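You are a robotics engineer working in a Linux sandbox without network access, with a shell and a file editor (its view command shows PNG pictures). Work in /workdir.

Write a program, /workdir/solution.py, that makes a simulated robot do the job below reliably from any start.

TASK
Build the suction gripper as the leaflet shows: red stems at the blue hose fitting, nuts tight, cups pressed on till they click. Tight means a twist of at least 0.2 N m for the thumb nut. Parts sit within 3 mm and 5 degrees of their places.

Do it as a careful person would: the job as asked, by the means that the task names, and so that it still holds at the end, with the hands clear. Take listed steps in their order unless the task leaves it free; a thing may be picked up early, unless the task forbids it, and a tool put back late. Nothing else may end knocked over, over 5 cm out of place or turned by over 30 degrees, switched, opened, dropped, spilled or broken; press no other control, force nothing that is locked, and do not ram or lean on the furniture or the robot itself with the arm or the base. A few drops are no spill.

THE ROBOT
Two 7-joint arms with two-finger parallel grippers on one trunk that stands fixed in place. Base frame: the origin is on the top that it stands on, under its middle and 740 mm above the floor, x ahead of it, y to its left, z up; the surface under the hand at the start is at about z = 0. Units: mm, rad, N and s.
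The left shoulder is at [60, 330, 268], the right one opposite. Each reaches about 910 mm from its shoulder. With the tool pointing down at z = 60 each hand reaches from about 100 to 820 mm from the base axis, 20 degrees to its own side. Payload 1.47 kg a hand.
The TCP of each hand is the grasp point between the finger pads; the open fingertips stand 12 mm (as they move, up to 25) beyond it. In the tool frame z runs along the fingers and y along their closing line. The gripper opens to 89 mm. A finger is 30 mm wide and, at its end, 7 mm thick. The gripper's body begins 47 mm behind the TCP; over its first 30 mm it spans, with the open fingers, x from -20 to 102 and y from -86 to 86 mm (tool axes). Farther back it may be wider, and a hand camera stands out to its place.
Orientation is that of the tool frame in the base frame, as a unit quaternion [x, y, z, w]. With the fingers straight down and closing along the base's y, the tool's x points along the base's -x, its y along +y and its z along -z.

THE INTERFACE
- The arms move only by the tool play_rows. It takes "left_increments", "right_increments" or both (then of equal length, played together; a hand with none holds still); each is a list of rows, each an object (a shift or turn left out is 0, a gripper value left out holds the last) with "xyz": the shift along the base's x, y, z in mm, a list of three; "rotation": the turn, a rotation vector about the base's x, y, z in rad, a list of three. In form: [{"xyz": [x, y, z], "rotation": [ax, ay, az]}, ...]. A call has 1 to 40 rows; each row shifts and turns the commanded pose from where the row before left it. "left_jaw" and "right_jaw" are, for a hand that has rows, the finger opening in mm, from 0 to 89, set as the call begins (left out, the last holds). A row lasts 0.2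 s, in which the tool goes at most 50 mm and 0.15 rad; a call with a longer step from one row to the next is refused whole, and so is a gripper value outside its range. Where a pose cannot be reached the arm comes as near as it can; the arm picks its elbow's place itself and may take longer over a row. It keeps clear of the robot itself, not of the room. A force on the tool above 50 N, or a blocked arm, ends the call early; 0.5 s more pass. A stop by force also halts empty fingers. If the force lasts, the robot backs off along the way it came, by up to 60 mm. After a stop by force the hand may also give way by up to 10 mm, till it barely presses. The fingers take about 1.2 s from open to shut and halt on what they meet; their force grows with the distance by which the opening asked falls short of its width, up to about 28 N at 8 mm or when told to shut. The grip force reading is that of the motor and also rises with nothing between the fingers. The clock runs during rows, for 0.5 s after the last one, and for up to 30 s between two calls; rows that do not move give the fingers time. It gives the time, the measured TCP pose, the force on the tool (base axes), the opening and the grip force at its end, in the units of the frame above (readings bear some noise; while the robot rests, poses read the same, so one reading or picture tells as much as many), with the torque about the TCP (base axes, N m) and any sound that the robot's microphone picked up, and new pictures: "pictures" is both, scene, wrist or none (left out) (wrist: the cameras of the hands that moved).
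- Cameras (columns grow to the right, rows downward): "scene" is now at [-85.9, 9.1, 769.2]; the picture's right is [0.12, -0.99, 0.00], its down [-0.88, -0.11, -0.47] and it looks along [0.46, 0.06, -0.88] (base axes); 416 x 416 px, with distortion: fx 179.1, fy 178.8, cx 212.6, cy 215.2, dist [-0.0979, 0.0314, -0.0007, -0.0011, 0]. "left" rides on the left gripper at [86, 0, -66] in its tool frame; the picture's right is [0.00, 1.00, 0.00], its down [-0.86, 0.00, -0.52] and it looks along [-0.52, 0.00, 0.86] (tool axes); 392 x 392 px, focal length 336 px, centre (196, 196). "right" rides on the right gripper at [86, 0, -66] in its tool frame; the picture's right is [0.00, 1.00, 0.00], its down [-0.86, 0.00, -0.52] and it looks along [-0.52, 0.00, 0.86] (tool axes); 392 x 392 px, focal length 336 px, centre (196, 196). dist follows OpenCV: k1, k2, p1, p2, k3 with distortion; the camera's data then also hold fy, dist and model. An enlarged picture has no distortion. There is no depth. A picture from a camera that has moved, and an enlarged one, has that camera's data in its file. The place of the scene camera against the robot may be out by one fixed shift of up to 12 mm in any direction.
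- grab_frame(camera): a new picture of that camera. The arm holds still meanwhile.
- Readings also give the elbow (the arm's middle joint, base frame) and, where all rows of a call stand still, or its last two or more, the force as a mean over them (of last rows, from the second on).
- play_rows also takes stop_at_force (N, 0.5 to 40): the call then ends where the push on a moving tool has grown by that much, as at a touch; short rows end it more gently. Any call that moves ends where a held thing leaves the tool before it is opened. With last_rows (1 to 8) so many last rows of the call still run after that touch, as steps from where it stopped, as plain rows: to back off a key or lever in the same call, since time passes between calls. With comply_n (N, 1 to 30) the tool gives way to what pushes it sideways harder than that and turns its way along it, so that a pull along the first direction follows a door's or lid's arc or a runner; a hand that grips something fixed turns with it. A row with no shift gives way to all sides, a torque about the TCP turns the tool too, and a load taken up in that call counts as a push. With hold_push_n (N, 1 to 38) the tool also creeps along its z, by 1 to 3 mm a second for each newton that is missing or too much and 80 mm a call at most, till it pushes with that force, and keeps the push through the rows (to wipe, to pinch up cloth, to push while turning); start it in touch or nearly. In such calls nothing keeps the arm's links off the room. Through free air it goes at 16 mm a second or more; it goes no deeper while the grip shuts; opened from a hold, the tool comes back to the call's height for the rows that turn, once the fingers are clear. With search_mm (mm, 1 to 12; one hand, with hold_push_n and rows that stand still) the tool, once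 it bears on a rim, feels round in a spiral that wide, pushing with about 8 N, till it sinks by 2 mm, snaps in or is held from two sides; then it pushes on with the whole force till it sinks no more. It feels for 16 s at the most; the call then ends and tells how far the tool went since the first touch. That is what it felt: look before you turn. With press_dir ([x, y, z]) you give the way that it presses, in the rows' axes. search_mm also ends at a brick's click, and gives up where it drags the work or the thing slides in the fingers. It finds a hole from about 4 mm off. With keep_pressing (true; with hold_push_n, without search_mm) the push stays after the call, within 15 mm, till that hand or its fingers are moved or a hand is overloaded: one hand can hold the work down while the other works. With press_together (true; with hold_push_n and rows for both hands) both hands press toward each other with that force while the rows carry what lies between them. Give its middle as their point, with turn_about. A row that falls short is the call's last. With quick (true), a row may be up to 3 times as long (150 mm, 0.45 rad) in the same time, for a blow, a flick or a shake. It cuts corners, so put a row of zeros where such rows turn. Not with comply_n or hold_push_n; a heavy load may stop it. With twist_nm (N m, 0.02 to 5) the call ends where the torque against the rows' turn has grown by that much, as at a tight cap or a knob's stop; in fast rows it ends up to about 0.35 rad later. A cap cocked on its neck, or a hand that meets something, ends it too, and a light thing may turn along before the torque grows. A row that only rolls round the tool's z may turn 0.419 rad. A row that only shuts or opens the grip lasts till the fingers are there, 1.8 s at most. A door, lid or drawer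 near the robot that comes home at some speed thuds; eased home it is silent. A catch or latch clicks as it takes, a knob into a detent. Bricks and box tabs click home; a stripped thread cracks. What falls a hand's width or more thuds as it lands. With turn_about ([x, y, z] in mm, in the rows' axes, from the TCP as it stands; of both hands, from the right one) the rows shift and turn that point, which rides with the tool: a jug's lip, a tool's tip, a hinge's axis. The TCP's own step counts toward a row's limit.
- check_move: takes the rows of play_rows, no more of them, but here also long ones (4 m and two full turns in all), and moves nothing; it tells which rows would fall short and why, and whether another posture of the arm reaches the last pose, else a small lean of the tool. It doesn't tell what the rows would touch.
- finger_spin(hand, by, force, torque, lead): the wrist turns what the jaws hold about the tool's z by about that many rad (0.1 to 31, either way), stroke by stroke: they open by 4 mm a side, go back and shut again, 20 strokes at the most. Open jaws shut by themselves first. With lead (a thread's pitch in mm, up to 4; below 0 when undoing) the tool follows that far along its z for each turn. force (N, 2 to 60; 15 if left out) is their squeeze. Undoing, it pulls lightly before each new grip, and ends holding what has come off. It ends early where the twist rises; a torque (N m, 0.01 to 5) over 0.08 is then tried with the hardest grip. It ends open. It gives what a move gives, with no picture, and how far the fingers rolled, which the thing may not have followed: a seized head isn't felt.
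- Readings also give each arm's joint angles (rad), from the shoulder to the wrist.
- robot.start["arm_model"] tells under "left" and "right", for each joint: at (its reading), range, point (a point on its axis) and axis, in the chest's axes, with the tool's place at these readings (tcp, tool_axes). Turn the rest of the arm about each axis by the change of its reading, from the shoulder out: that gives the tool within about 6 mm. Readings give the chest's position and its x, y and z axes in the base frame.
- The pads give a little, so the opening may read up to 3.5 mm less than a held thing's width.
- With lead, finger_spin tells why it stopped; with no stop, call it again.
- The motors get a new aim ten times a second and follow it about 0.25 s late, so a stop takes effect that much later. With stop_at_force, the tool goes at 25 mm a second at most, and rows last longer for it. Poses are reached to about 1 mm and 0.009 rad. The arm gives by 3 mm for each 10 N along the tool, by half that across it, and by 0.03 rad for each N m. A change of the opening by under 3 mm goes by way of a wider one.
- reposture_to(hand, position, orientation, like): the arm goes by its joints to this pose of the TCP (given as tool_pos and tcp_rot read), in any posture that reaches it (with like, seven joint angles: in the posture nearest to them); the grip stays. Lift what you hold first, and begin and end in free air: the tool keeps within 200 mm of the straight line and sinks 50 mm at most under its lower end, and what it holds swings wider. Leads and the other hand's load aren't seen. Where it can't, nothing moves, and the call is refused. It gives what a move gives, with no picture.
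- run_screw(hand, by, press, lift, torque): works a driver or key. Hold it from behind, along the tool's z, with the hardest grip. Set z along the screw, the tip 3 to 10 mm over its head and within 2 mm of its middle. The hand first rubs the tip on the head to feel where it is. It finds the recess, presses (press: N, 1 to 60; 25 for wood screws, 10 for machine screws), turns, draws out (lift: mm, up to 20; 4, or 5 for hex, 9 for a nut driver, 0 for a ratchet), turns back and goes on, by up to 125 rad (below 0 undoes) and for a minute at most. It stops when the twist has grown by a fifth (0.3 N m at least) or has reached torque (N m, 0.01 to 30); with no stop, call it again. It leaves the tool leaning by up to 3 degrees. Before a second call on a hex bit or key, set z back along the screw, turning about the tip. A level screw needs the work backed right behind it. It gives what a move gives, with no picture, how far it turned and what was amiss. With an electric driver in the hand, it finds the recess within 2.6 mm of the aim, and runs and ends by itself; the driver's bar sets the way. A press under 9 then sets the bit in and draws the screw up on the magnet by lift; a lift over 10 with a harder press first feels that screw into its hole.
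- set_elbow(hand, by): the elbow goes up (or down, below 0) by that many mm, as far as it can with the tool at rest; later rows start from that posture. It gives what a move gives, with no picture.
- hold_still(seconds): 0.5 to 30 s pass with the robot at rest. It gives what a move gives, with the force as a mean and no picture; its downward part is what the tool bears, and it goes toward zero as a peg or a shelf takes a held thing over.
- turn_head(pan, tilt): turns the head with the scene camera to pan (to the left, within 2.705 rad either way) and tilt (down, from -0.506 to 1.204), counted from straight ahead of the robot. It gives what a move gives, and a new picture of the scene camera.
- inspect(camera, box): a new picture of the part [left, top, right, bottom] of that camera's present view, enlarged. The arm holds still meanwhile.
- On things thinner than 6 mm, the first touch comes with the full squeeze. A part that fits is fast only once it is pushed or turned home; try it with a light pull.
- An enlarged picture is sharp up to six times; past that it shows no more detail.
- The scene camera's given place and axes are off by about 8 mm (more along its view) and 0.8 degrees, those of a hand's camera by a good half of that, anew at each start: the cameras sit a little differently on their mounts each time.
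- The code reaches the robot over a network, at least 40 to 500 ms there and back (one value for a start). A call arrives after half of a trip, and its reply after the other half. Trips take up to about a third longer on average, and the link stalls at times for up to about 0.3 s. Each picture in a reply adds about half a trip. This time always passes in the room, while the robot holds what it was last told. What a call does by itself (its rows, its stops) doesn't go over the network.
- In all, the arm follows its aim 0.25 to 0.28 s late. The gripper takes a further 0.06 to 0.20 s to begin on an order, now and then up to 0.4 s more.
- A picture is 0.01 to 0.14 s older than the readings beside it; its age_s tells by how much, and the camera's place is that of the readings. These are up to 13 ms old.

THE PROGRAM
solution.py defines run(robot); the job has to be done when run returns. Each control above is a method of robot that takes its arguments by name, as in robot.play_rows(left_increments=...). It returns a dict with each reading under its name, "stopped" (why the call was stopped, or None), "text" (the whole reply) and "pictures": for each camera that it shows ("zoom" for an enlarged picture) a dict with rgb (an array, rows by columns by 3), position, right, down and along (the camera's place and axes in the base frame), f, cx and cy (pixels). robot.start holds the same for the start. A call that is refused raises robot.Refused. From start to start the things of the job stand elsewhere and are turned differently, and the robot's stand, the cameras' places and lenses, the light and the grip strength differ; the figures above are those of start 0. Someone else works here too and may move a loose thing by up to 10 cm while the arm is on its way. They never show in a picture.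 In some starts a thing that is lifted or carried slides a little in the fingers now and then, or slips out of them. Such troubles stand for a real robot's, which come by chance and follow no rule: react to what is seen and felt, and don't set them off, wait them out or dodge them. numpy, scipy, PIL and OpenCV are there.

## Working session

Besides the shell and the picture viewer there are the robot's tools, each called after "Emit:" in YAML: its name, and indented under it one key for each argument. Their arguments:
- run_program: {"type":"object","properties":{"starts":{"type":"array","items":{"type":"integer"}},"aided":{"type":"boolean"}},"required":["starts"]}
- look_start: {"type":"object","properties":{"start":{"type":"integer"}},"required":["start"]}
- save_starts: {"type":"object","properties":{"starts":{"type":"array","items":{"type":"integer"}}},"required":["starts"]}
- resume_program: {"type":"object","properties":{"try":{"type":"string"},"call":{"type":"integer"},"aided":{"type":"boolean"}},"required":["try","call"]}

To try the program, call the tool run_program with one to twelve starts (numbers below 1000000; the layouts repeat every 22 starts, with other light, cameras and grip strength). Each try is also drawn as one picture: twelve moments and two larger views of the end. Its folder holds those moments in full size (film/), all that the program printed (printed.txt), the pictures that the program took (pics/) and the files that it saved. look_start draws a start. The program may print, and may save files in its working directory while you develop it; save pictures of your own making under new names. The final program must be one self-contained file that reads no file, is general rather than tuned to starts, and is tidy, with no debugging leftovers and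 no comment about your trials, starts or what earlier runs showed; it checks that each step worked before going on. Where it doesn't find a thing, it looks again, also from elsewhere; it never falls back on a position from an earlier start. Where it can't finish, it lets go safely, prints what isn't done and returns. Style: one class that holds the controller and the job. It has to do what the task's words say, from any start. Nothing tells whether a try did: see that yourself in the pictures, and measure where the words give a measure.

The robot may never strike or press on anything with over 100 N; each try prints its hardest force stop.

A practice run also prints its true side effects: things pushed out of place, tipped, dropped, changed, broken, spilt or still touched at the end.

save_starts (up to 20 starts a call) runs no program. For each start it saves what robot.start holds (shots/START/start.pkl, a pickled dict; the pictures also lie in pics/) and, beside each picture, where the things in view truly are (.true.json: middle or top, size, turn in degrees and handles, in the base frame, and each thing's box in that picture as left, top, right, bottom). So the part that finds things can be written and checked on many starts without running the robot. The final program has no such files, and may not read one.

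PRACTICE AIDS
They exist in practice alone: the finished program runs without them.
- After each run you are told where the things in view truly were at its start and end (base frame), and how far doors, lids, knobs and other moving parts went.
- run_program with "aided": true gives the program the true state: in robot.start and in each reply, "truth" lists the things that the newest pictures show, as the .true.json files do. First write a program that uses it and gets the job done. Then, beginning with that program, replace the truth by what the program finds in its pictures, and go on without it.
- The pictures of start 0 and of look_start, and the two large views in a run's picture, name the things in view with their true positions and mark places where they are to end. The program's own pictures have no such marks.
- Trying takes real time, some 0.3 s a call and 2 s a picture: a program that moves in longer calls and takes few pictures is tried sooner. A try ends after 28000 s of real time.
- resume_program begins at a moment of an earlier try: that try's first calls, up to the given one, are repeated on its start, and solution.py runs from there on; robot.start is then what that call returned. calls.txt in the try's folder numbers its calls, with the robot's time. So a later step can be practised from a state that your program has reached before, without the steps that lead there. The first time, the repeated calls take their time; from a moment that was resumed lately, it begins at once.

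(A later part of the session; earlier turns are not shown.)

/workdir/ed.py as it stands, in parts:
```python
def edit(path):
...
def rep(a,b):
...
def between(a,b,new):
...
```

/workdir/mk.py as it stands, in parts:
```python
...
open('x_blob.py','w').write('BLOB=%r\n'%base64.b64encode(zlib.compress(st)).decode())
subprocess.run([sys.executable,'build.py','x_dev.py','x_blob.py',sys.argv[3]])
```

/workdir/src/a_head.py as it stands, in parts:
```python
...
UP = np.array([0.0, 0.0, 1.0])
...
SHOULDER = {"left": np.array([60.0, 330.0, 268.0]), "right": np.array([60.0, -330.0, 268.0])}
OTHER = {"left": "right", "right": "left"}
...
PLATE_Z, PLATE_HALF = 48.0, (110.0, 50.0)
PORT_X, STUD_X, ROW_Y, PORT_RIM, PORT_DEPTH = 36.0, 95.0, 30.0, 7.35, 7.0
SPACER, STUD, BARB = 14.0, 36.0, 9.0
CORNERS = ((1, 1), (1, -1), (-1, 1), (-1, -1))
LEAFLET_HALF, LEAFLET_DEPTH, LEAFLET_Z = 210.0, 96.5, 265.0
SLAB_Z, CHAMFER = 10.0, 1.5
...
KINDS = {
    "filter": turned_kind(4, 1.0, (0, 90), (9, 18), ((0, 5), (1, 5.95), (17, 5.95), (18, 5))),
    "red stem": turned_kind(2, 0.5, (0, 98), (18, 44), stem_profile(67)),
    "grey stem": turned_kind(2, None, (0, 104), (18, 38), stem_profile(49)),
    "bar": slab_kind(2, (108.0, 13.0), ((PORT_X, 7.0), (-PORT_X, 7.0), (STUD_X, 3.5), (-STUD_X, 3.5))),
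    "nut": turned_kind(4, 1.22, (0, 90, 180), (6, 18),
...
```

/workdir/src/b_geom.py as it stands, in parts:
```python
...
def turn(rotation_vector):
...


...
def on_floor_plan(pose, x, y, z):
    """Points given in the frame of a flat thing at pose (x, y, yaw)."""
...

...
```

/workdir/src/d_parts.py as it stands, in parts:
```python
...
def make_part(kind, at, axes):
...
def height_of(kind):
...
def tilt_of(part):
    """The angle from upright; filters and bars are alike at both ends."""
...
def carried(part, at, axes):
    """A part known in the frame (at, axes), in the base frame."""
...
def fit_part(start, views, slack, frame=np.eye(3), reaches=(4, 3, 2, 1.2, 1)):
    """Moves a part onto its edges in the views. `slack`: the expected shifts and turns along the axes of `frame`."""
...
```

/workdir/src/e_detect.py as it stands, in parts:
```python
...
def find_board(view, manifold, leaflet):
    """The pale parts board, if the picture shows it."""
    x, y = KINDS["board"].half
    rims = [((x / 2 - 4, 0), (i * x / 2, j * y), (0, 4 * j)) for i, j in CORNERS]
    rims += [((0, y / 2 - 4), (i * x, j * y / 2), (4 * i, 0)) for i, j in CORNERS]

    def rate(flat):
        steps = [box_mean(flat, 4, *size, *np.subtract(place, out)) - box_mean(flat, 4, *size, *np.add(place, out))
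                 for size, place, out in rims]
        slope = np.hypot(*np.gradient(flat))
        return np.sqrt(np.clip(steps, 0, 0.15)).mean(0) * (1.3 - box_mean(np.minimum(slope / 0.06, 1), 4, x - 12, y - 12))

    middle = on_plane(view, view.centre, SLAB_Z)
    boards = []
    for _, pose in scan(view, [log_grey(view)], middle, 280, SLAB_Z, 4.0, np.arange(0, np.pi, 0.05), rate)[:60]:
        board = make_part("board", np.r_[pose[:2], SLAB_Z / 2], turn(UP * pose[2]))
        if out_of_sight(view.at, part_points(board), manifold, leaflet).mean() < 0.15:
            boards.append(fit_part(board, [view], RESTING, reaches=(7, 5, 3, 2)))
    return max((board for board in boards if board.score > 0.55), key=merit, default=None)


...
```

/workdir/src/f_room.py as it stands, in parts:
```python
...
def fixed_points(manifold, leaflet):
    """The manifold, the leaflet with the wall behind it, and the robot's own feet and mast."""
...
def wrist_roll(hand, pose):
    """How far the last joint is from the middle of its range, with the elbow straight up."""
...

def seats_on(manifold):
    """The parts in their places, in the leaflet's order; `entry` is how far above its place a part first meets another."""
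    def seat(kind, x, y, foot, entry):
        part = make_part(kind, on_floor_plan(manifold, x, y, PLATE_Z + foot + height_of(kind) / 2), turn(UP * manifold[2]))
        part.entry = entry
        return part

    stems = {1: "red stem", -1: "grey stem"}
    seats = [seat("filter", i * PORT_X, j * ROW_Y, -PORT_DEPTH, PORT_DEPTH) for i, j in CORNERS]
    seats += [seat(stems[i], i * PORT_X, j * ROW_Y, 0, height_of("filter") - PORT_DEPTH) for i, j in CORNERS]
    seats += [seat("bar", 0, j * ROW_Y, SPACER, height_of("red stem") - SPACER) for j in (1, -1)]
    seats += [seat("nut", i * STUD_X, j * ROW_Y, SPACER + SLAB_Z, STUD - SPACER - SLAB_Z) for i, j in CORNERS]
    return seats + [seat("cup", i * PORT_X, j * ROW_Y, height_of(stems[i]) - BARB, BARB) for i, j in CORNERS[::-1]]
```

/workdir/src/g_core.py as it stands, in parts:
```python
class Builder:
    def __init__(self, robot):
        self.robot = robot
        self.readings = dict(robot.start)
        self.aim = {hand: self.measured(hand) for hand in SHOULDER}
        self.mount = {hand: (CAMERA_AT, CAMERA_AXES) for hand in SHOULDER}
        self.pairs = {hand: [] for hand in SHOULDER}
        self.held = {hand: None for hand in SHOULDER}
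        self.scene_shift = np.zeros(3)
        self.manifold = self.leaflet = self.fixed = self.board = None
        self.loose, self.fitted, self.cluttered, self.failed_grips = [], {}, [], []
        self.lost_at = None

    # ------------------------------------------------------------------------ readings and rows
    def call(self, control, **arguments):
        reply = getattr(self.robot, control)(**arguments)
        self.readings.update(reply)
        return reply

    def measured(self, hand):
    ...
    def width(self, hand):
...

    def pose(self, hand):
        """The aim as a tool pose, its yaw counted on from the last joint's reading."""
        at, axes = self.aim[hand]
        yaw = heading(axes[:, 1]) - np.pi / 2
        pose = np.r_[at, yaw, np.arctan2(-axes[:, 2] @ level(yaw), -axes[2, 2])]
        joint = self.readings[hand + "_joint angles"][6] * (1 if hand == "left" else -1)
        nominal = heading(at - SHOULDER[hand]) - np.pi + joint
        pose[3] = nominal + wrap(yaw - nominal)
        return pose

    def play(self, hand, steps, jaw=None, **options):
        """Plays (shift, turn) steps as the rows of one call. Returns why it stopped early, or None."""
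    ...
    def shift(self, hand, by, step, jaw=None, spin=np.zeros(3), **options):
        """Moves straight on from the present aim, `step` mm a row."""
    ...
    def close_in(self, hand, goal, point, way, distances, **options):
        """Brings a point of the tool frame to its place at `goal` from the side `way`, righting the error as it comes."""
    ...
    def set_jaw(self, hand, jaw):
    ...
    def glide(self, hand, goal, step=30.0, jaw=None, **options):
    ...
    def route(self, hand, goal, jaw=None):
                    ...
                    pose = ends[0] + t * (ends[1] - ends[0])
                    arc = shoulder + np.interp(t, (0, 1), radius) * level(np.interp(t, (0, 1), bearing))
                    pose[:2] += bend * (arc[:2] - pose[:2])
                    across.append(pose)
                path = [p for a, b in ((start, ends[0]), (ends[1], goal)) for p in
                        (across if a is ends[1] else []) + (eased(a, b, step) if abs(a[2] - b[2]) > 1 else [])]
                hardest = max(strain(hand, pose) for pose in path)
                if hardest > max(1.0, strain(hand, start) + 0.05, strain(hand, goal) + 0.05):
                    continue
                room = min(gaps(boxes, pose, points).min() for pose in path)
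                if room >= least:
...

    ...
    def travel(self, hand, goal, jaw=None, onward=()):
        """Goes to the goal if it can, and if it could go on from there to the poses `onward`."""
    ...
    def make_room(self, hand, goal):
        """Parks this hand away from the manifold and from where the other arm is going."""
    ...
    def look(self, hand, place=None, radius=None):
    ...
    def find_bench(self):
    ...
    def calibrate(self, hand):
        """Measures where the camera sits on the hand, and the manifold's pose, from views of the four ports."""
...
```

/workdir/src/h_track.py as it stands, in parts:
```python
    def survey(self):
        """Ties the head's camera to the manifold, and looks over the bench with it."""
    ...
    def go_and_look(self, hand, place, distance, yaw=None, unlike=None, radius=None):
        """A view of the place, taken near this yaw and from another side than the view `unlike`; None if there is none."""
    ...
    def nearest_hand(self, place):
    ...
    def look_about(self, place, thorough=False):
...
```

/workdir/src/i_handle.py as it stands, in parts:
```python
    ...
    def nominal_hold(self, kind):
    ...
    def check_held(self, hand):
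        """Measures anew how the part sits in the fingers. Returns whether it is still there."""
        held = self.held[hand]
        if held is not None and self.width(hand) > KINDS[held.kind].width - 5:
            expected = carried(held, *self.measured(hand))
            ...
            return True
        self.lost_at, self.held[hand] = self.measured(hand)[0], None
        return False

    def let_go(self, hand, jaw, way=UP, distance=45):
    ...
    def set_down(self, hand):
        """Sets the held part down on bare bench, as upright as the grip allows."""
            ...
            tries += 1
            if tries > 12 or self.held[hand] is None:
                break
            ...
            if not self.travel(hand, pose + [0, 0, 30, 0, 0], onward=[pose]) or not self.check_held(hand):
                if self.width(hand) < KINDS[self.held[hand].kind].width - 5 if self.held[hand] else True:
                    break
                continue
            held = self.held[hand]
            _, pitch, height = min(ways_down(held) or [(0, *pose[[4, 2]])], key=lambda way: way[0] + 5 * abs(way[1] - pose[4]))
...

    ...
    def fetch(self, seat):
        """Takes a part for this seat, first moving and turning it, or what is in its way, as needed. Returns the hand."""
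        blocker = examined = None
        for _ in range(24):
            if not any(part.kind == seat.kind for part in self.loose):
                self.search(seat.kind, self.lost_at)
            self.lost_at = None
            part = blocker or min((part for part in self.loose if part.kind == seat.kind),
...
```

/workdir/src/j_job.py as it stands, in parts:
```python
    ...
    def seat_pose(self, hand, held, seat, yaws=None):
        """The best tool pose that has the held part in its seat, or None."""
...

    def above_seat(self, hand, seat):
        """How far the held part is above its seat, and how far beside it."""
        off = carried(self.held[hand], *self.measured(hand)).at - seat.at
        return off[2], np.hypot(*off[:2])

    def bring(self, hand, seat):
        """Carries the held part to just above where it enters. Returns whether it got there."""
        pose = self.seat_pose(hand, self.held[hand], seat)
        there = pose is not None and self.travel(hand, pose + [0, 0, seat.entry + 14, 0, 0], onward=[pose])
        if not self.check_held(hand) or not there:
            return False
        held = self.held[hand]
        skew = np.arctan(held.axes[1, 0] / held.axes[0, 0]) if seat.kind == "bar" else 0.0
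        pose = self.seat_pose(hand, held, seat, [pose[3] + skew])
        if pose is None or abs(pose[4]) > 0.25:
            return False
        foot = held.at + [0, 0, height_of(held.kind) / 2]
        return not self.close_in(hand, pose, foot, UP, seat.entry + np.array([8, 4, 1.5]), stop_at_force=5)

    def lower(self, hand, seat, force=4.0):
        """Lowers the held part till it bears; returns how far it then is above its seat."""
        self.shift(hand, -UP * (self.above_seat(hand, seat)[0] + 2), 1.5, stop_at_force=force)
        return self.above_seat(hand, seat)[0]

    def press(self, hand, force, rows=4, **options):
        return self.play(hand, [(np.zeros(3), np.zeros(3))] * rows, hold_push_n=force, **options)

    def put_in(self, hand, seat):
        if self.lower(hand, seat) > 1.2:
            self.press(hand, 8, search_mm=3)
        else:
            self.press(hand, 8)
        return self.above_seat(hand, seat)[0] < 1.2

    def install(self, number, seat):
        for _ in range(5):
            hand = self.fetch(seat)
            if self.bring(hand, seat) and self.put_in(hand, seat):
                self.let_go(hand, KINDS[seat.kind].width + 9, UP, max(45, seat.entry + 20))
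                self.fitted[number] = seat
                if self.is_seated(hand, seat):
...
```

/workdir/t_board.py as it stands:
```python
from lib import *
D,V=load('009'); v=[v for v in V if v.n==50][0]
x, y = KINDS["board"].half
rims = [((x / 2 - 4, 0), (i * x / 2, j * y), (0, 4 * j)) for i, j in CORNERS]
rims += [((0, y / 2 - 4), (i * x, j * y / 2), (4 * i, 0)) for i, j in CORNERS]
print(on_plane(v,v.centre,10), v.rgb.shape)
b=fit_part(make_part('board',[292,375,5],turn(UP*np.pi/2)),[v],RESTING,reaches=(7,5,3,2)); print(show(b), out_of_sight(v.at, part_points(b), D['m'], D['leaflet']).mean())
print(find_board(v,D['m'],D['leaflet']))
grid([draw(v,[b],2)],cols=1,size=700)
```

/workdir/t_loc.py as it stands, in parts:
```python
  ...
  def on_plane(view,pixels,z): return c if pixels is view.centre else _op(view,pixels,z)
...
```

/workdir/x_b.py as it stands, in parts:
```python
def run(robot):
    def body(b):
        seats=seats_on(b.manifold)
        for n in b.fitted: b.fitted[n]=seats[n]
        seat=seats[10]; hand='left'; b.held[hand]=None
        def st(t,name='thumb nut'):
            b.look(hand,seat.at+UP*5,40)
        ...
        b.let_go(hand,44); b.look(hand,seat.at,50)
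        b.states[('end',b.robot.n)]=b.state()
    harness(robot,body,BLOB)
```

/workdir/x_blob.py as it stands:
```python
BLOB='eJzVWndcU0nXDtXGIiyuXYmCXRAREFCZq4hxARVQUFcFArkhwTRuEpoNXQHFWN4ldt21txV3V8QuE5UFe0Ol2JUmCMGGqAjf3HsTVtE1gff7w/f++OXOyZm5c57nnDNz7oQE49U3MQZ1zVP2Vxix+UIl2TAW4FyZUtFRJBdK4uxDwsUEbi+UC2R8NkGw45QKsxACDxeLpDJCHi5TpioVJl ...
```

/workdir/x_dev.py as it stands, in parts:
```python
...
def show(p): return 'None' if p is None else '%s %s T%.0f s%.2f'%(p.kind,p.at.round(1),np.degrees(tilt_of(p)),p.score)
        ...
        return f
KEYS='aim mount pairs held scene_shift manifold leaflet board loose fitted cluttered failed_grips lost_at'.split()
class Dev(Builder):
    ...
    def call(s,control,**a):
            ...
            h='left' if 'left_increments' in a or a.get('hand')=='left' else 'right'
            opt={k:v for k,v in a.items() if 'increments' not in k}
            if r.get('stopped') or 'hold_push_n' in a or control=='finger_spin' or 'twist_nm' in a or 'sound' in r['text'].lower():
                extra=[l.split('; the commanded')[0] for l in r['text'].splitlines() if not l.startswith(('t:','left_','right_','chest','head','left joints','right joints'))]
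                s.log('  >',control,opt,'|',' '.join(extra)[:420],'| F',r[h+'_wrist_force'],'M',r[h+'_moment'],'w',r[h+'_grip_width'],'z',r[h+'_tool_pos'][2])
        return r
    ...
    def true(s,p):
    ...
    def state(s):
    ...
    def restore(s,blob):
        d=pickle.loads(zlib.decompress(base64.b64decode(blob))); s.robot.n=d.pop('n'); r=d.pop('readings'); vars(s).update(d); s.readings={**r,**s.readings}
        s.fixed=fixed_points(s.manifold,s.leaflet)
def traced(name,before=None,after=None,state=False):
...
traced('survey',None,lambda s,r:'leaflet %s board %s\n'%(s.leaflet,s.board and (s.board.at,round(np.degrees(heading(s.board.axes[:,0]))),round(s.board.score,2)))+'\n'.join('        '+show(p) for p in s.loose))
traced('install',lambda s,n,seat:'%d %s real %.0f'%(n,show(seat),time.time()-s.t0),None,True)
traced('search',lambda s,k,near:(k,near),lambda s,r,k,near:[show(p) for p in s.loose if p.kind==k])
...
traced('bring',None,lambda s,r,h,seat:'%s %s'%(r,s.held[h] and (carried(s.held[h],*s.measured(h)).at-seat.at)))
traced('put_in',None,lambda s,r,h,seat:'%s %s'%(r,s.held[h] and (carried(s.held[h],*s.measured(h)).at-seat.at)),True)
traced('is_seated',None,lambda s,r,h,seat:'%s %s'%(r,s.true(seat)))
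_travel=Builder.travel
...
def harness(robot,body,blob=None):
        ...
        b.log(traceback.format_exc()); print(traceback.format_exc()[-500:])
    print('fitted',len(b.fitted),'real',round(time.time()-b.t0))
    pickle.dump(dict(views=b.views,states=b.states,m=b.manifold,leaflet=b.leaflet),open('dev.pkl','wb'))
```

View /workdir/v/a.png

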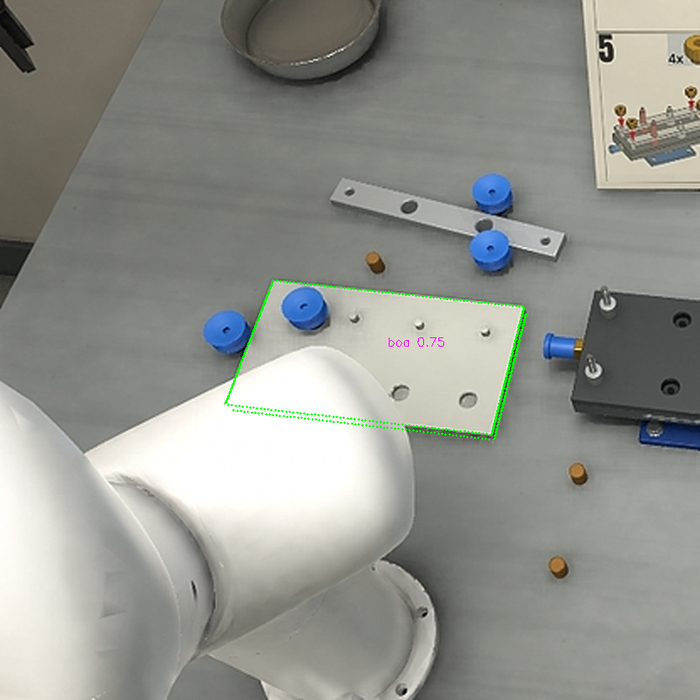

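```bash
cd /workdir && python - <<'EOF'
exec(open('ed.py').read())
edit('src/e_detect.py')
rep("middle = on_plane(view, view.centre, SLAB_Z)\n    boards","middle = on_plane(view, np.full(2, len(view.rgb) / 2), SLAB_Z)\n    boards")
edit('src/a_head.py')
rep("SPACER, STUD, BARB = 14.0, 36.0, 9.0","SPACER, STUD, BARB = 14.0, 36.0, 9.0\nTHREAD, LEAD, TIGHT = 6.0, 1.0, 0.2")
edit('src/f_room.py')
between("def seats_on(manifold):",None,'''def seats_on(manifold):
    """The parts in their places, in the leaflet's order.

    entry: how far above its place a part first meets another. cover: the number of the seat that hides it later.
    """
    def seat(kind, x, y, foot, entry, cover=None):
        part = make_part(kind, on_floor_plan(manifold, x, y, PLATE_Z + foot + height_of(kind) / 2), turn(UP * manifold[2]))
        part.entry, part.cover = entry, cover
        return part

    stems, corners = {1: "red stem", -1: "grey stem"}, list(enumerate(CORNERS))
    seats = [seat("filter", i * PORT_X, j * ROW_Y, -PORT_DEPTH, PORT_DEPTH, 4 + k) for k, (i, j) in corners]
    seats += [seat(stems[i], i * PORT_X, j * ROW_Y, 0, height_of("filter") - PORT_DEPTH, 8 + k % 2) for k, (i, j) in corners]
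    seats += [seat("bar", 0, j * ROW_Y, SPACER, height_of("red stem") - SPACER, 10 + k) for k, (i, j) in corners[:2]]
    seats += [seat("nut", i * STUD_X, j * ROW_Y, SPACER + SLAB_Z, STUD - SPACER - SLAB_Z) for i, j in CORNERS]
    return seats + [seat("cup", i * PORT_X, j * ROW_Y, height_of(stems[i]) - BARB, BARB) for i, j in CORNERS[::-1]]


def sits_in(seat, view):
    found = fit_part(seat, [view], (0.5, 0.5, 4, 0.03, 0.03, 0.02))
    return found.score > 0.55 and np.linalg.norm(found.at - seat.at) < 2.7 and tilt_of(found) < 0.08
''')
edit('src/g_core.py')
rep("        self.lost_at = None\n","        self.seats, self.lost_at, self.sounds = [], None, \"\"\n")
rep("""        self.readings.update(reply)
""","""        self.readings.update(reply)
        self.sounds += str(reply.get("heard", ""))
""")
rep("""    def pose(self, hand):
""","""    def holds(self, hand):
        return self.held[hand] is not None and self.width(hand) > KINDS[self.held[hand].kind].width - 5

    def pose(self, hand):
""")
edit('src/i_handle.py')
rep("if held is not None and self.width(hand) > KINDS[held.kind].width - 5:","if self.holds(hand):")
rep("""        self.lost_at, self.held[hand] = self.measured(hand)[0], None
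        return False
""","""        if held is not None:
            self.held[hand], self.dropped_at = None, self.measured(hand)[0] + self.measured(hand)[1] @ held.at
        return False
""")
rep("""            if tries > 12 or self.held[hand] is None:""","""            if tries > 12 or not self.holds(hand):""")
rep("""                if self.width(hand) < KINDS[self.held[hand].kind].width - 5 if self.held[hand] else True:
                    break
                continue
""","""                continue
""")
rep("""        for _ in range(24):
            if not any""","""        for _ in range(24):
            if self.dropped_at is not None:
                return None
            if not any""")
rep('''Returns the hand."""
        blocker''','''

        Returns the hand that holds it, or None if something fell on the way.
        """
        blocker''')
rep("as needed. \n","as needed.\n")
edit('src/g_core.py')
rep('self.seats, self.lost_at, self.sounds = [], None, ""','self.seats, self.sounds = [], ""\n        self.lost_at = self.dropped_at = None')
edit('src/j_job.py')
between("    def above_seat(self",None,'''    def above_seat(self, hand, seat):
        return carried(self.held[hand], *self.measured(hand)).at[2] - seat.at[2]

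    def bring(self, hand, seat):
        """Carries the held part to just above where it enters. Returns whether it got there."""
        pose = self.seat_pose(hand, self.held[hand], seat)
        there = pose is not None and self.travel(hand, pose + [0, 0, seat.entry + 14, 0, 0], onward=[pose])
        if not self.check_held(hand) or not there:
            return False
        held = self.held[hand]
        skew = np.arctan(held.axes[1, 0] / held.axes[0, 0]) if seat.kind == "bar" else 0.0
        pose = self.seat_pose(hand, held, seat, [pose[3] + skew])
        if pose is None or abs(pose[4]) > 0.25:
            return False
        foot = held.at + [0, 0, height_of(held.kind) / 2]
        return not self.close_in(hand, pose, foot, UP, seat.entry + np.array([8, 4, 1.5]), stop_at_force=5)

    def lower(self, hand, seat, rest):
        """Lowers the held part to `rest` above its seat, giving way where it rubs. Returns whether it got there."""
        for force in (4, 6, 6, 8, 8):
            before = self.above_seat(hand, seat)
            self.shift(hand, -UP * (before - rest + 2), 1.5, stop_at_force=force)
            now = self.above_seat(hand, seat)
            if now < rest + 1.2 or now > before - 1 or not self.holds(hand):
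                break
        return now < rest + 1.2

    def press(self, hand, force, **options):
        self.play(hand, [(np.zeros(3), np.zeros(3))] * 4, hold_push_n=force, press_dir=(-UP).tolist(), **options)

    def put_in(self, hand, seat, feel):
        """Brings the held part home, a nut to the start of its thread; with `feel`, it may feel round for the hole."""
        rest, self.sounds = THREAD * (seat.kind == "nut"), ""
        if self.lower(hand, seat, rest):
            self.press(hand, 6)
        elif feel and self.holds(hand):
            self.press(hand, 8, search_mm=3)
        if seat.kind == "cup" and "snap" not in self.sounds and self.above_seat(hand, seat) < BARB - 2:
            self.press(hand, 18)
        home = self.holds(hand) and -3 < self.above_seat(hand, seat) - rest < 1.5
        return home and (seat.kind != "cup" or "snap" in self.sounds)

    def tighten(self, hand, seat):
        """Starts the held nut on its thread, runs it down and tries its twist. Returns whether it is tight."""
        self.play(hand, [(np.zeros(3), -0.13 * UP)] * 12, hold_push_n=4, twist_nm=0.15,
                  turn_about=(self.measured(hand)[1] @ self.held[hand].at).tolist())
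        middle = self.nominal_hold("nut").at
        pose = np.r_[seat.at + UP * (self.above_seat(hand, seat) + middle[2]), self.pose(hand)[3], 0]
        self.set_jaw(hand, KINDS["nut"].width + 10)
        self.held[hand] = None
        pose[3] -= wrist_roll(hand, pose)
        self.close_in(hand, np.r_[pose[:3], self.pose(hand)[3], 0], middle, UP, (0,))
        self.glide(hand, pose)
        self.close_in(hand, pose, middle, UP, (0,))
        for _ in range(4):
            stopped = self.call("finger_spin", hand=hand, by=25, lead=LEAD, torque=1.5 * TIGHT)["stopped"]
            self.aim[hand] = self.measured(hand)
            if stopped:
                self.set_jaw(hand, 0)
                if self.width(hand) < KINDS["nut"].width - 5:
                    return False
                self.play(hand, [(np.zeros(3), -0.015 * UP)] * 3 + [(np.zeros(3), np.zeros(3))] * 2)
                if self.readings[hand + "_moment"][2] > 1.2 * TIGHT:
                    return True
        return False

    def install(self, number):
        """One go at filling a seat. Returns whether the part was left in it."""
        seat = self.seats[number]
        hand = self.fetch(seat)
        for attempt in range(3):
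            if hand is None or not self.bring(hand, seat):
                break
            if self.put_in(hand, seat, feel=attempt > 0 or seat.kind != "bar"):
                fast = seat.kind != "nut" or self.tighten(hand, seat)
                self.let_go(hand, KINDS[seat.kind].width + 9, UP, max(45, seat.entry + 20))
                self.fitted[number] = seat
                return self.confirm(hand, number) and fast
            self.shift(hand, UP * max(5.0, seat.entry + 14 - self.above_seat(hand, seat)), 3)
        if hand is not None and self.check_held(hand):
            self.set_down(hand)
        return False

    # ------------------------------------------------------------------------ checking the work
    def confirm(self, hand, number):
        """Looks whether a part is in its seat, in doubt from other sides too; if it is not, the seat is open again."""
        seat = self.seats[number]
        distance, radius = (250, None) if seat.kind == "bar" else (170, 50)
        view = self.look(hand, seat.at if radius else None, radius)
        for yaw in (*(self.pose(hand)[3] + np.array([1.0, -1.0, 2.5])), None):
            if view is not None and sits_in(seat, view):
                return True
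            if yaw is not None:
                view = self.go_and_look(hand, seat.at, distance, yaw, view, radius)
        del self.fitted[number]
        self.dropped_at = seat.at
        return False

    def review(self):
        """Confirms all the fitted parts that are not yet covered."""
        middle = np.r_[self.manifold[:2], PLATE_Z + 20]
        numbers = [number for number, seat in self.fitted.items() if seat.cover not in self.fitted]
        first = self.nearest_hand(middle)
        hand = next((hand for hand in (first, OTHER[first]) if numbers and self.go_and_look(hand, middle, 270)), first)
        for number in numbers:
            self.confirm(hand, number)

    # ------------------------------------------------------------------------ the job
    def build(self):
        self.find_bench()
        for hand in sorted(SHOULDER, key=lambda hand: np.linalg.norm(self.pose(hand)[:2] - self.manifold[:2])):
            self.calibrate(hand)
        self.survey()
        self.seats = seats_on(self.manifold)
        self.fill_seats()

    def open_seats(self):
        return [number for number in range(len(self.seats)) if number not in self.fitted]

    def fill_seats(self):
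        setbacks = 0
        while self.open_seats():
            number = self.open_seats()[0]
            done = self.install(number)
            setbacks += not done
            if setbacks > 25:
                raise RuntimeError(f"a {self.seats[number].kind} would not go into its place")
            if not done or number in STEP_ENDS:
                self.review()
            if self.dropped_at is not None:
                self.lost_at, self.dropped_at = self.dropped_at, None
                self.look_about(self.lost_at * [1, 1, 0], thorough=True)

    def withdraw(self):
        """Sets down what is still held, and takes both hands clear of the work."""
        for hand in SHOULDER:
            if self.holds(hand):
                self.set_down(hand)
        for hand in SHOULDER if self.fixed is not None else ():
            self.make_room(hand, np.r_[self.manifold[:2], PLATE_Z])

    def run(self):
        for step in (self.build, self.withdraw):
            try:
                step()
            except (RuntimeError, self.robot.Refused) as trouble:
                print(f"Stopped: {trouble}.")
        missing = [self.seats[number].kind for number in self.open_seats()] if self.seats else ["all parts"]
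        print("Not fitted: " + ", ".join(missing) + "." if missing else "The suction gripper is built.")
''')
edit('src/a_head.py')
rep("THREAD, LEAD, TIGHT = 6.0, 1.0, 0.2","THREAD, LEAD, TIGHT = 6.0, 1.0, 0.2\nSTEP_ENDS = (3, 7, 9, 13, 17)")
open('src/z_run.py','w').write('''

def run(robot):
    Builder(robot).run()
''')
edit('x_dev.py')
rep("failed_grips lost_at'","failed_grips lost_at seats dropped_at'")
rep("traced('install',lambda s,n,seat:'%d %s real %.0f'%(n,show(seat),time.time()-s.t0),None,True)","traced('install',lambda s,n:'%d %s real %.0f'%(n,show(s.seats[n]),time.time()-s.t0),lambda s,r,n:r,True)\ntraced('tighten',None,lambda s,r,h,seat:'%s M %s z %.1f'%(r,s.readings[h+'_moment'],s.measured(h)[0][2]),True)\ntraced('review',lambda s:'',None,True)\ntraced('look_about',None,lambda s,r,p,thorough=False:'%s '%p+'; '.join(show(q) for q in s.loose if np.linalg.norm(q.at-p)<200),True)")
rep("traced('put_in',None,lambda s,r,h,seat:","traced('put_in',None,lambda s,r,h,seat,feel:")
rep("traced('is_seated',None,lambda s,r,h,seat:'%s %s'%(r,s.true(seat)))","traced('confirm',None,lambda s,r,h,n:'%d %s %s'%(n,r,s.true(s.seats[n])))")
rep("or 'sound' in r['text'].lower():","or 'heard' in r['text'].lower():")
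rep("opt={k:v for k,v in a.items() if 'increments' not in k}","opt={k:v for k,v in a.items() if 'increments' not in k and k not in('press_dir','turn_about')}")
rep("' '.join(extra)[:420]","' '.join(extra).replace('the force on the tool changed by as much as was asked','force')[:420]")
rep("s.fixed=fixed_points(s.manifold,s.leaflet)","s.fixed=fixed_points(s.manifold,s.leaflet); s.seats=seats_on(s.manifold); s.fitted={n:s.seats[n] for n in s.fitted}")
rep("""    print('fitted',len(b.fitted),'real',round(time.time()-b.t0))
""","""    b.states[('end',b.robot.n)]=b.state()
    print('fitted',len(b.fitted),'real',round(time.time()-b.t0))
""")
open('x_a.py','w').write("def run(robot):\n    harness(robot,lambda b:b.run())\n")
open('x_b.py','w').write('''def run(robot):
    def body(b):
        b.build=b.fill_seats
        b.run()
    harness(robot,body,BLOB)
''')
EOF
python t_board.py; grep -n "fetch(self" -A8 src/i_handle.py; python build.py x_dev.py x_a.py; nproc; free -g | head -2; du -sh runs/*| tail -4; df -h . | tail -1
```

```text
[307.37  78.35  10.  ] (416, 416, 3)
board [290.3 377.    5. ] tilt 0.1 az -111 sc 0.75 0.0
namespace(kind='board', at=array([290.35, 377.05,   5.  ]), axes=array([[-0., -1., -0.],
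       [ 1., -0., -0.],
       [ 0., -0.,  1.]]), score=0.746485903390725, error=1.0)
168:    def fetch(self, seat):
169-        """Takes a part for this seat, first moving and turning it, or what is in its way, as needed.
170-
171-        Returns the hand that holds it, or None if something fell on the way.
172-        """
173-        blocker = examined = None
174-        for _ in range(24):
175-            if self.dropped_at is not None:
176-                return None
1852 lines
2
               total        used        free      shared  buff/cache   available
Mem:               3           0           3           0           0           3
22M	runs/011_start0
7.9M	runs/012_start0
7.5M	runs/013_start0
11M	runs/014_start0
/dev/vda        252G  1.7G   80G   2% /
```

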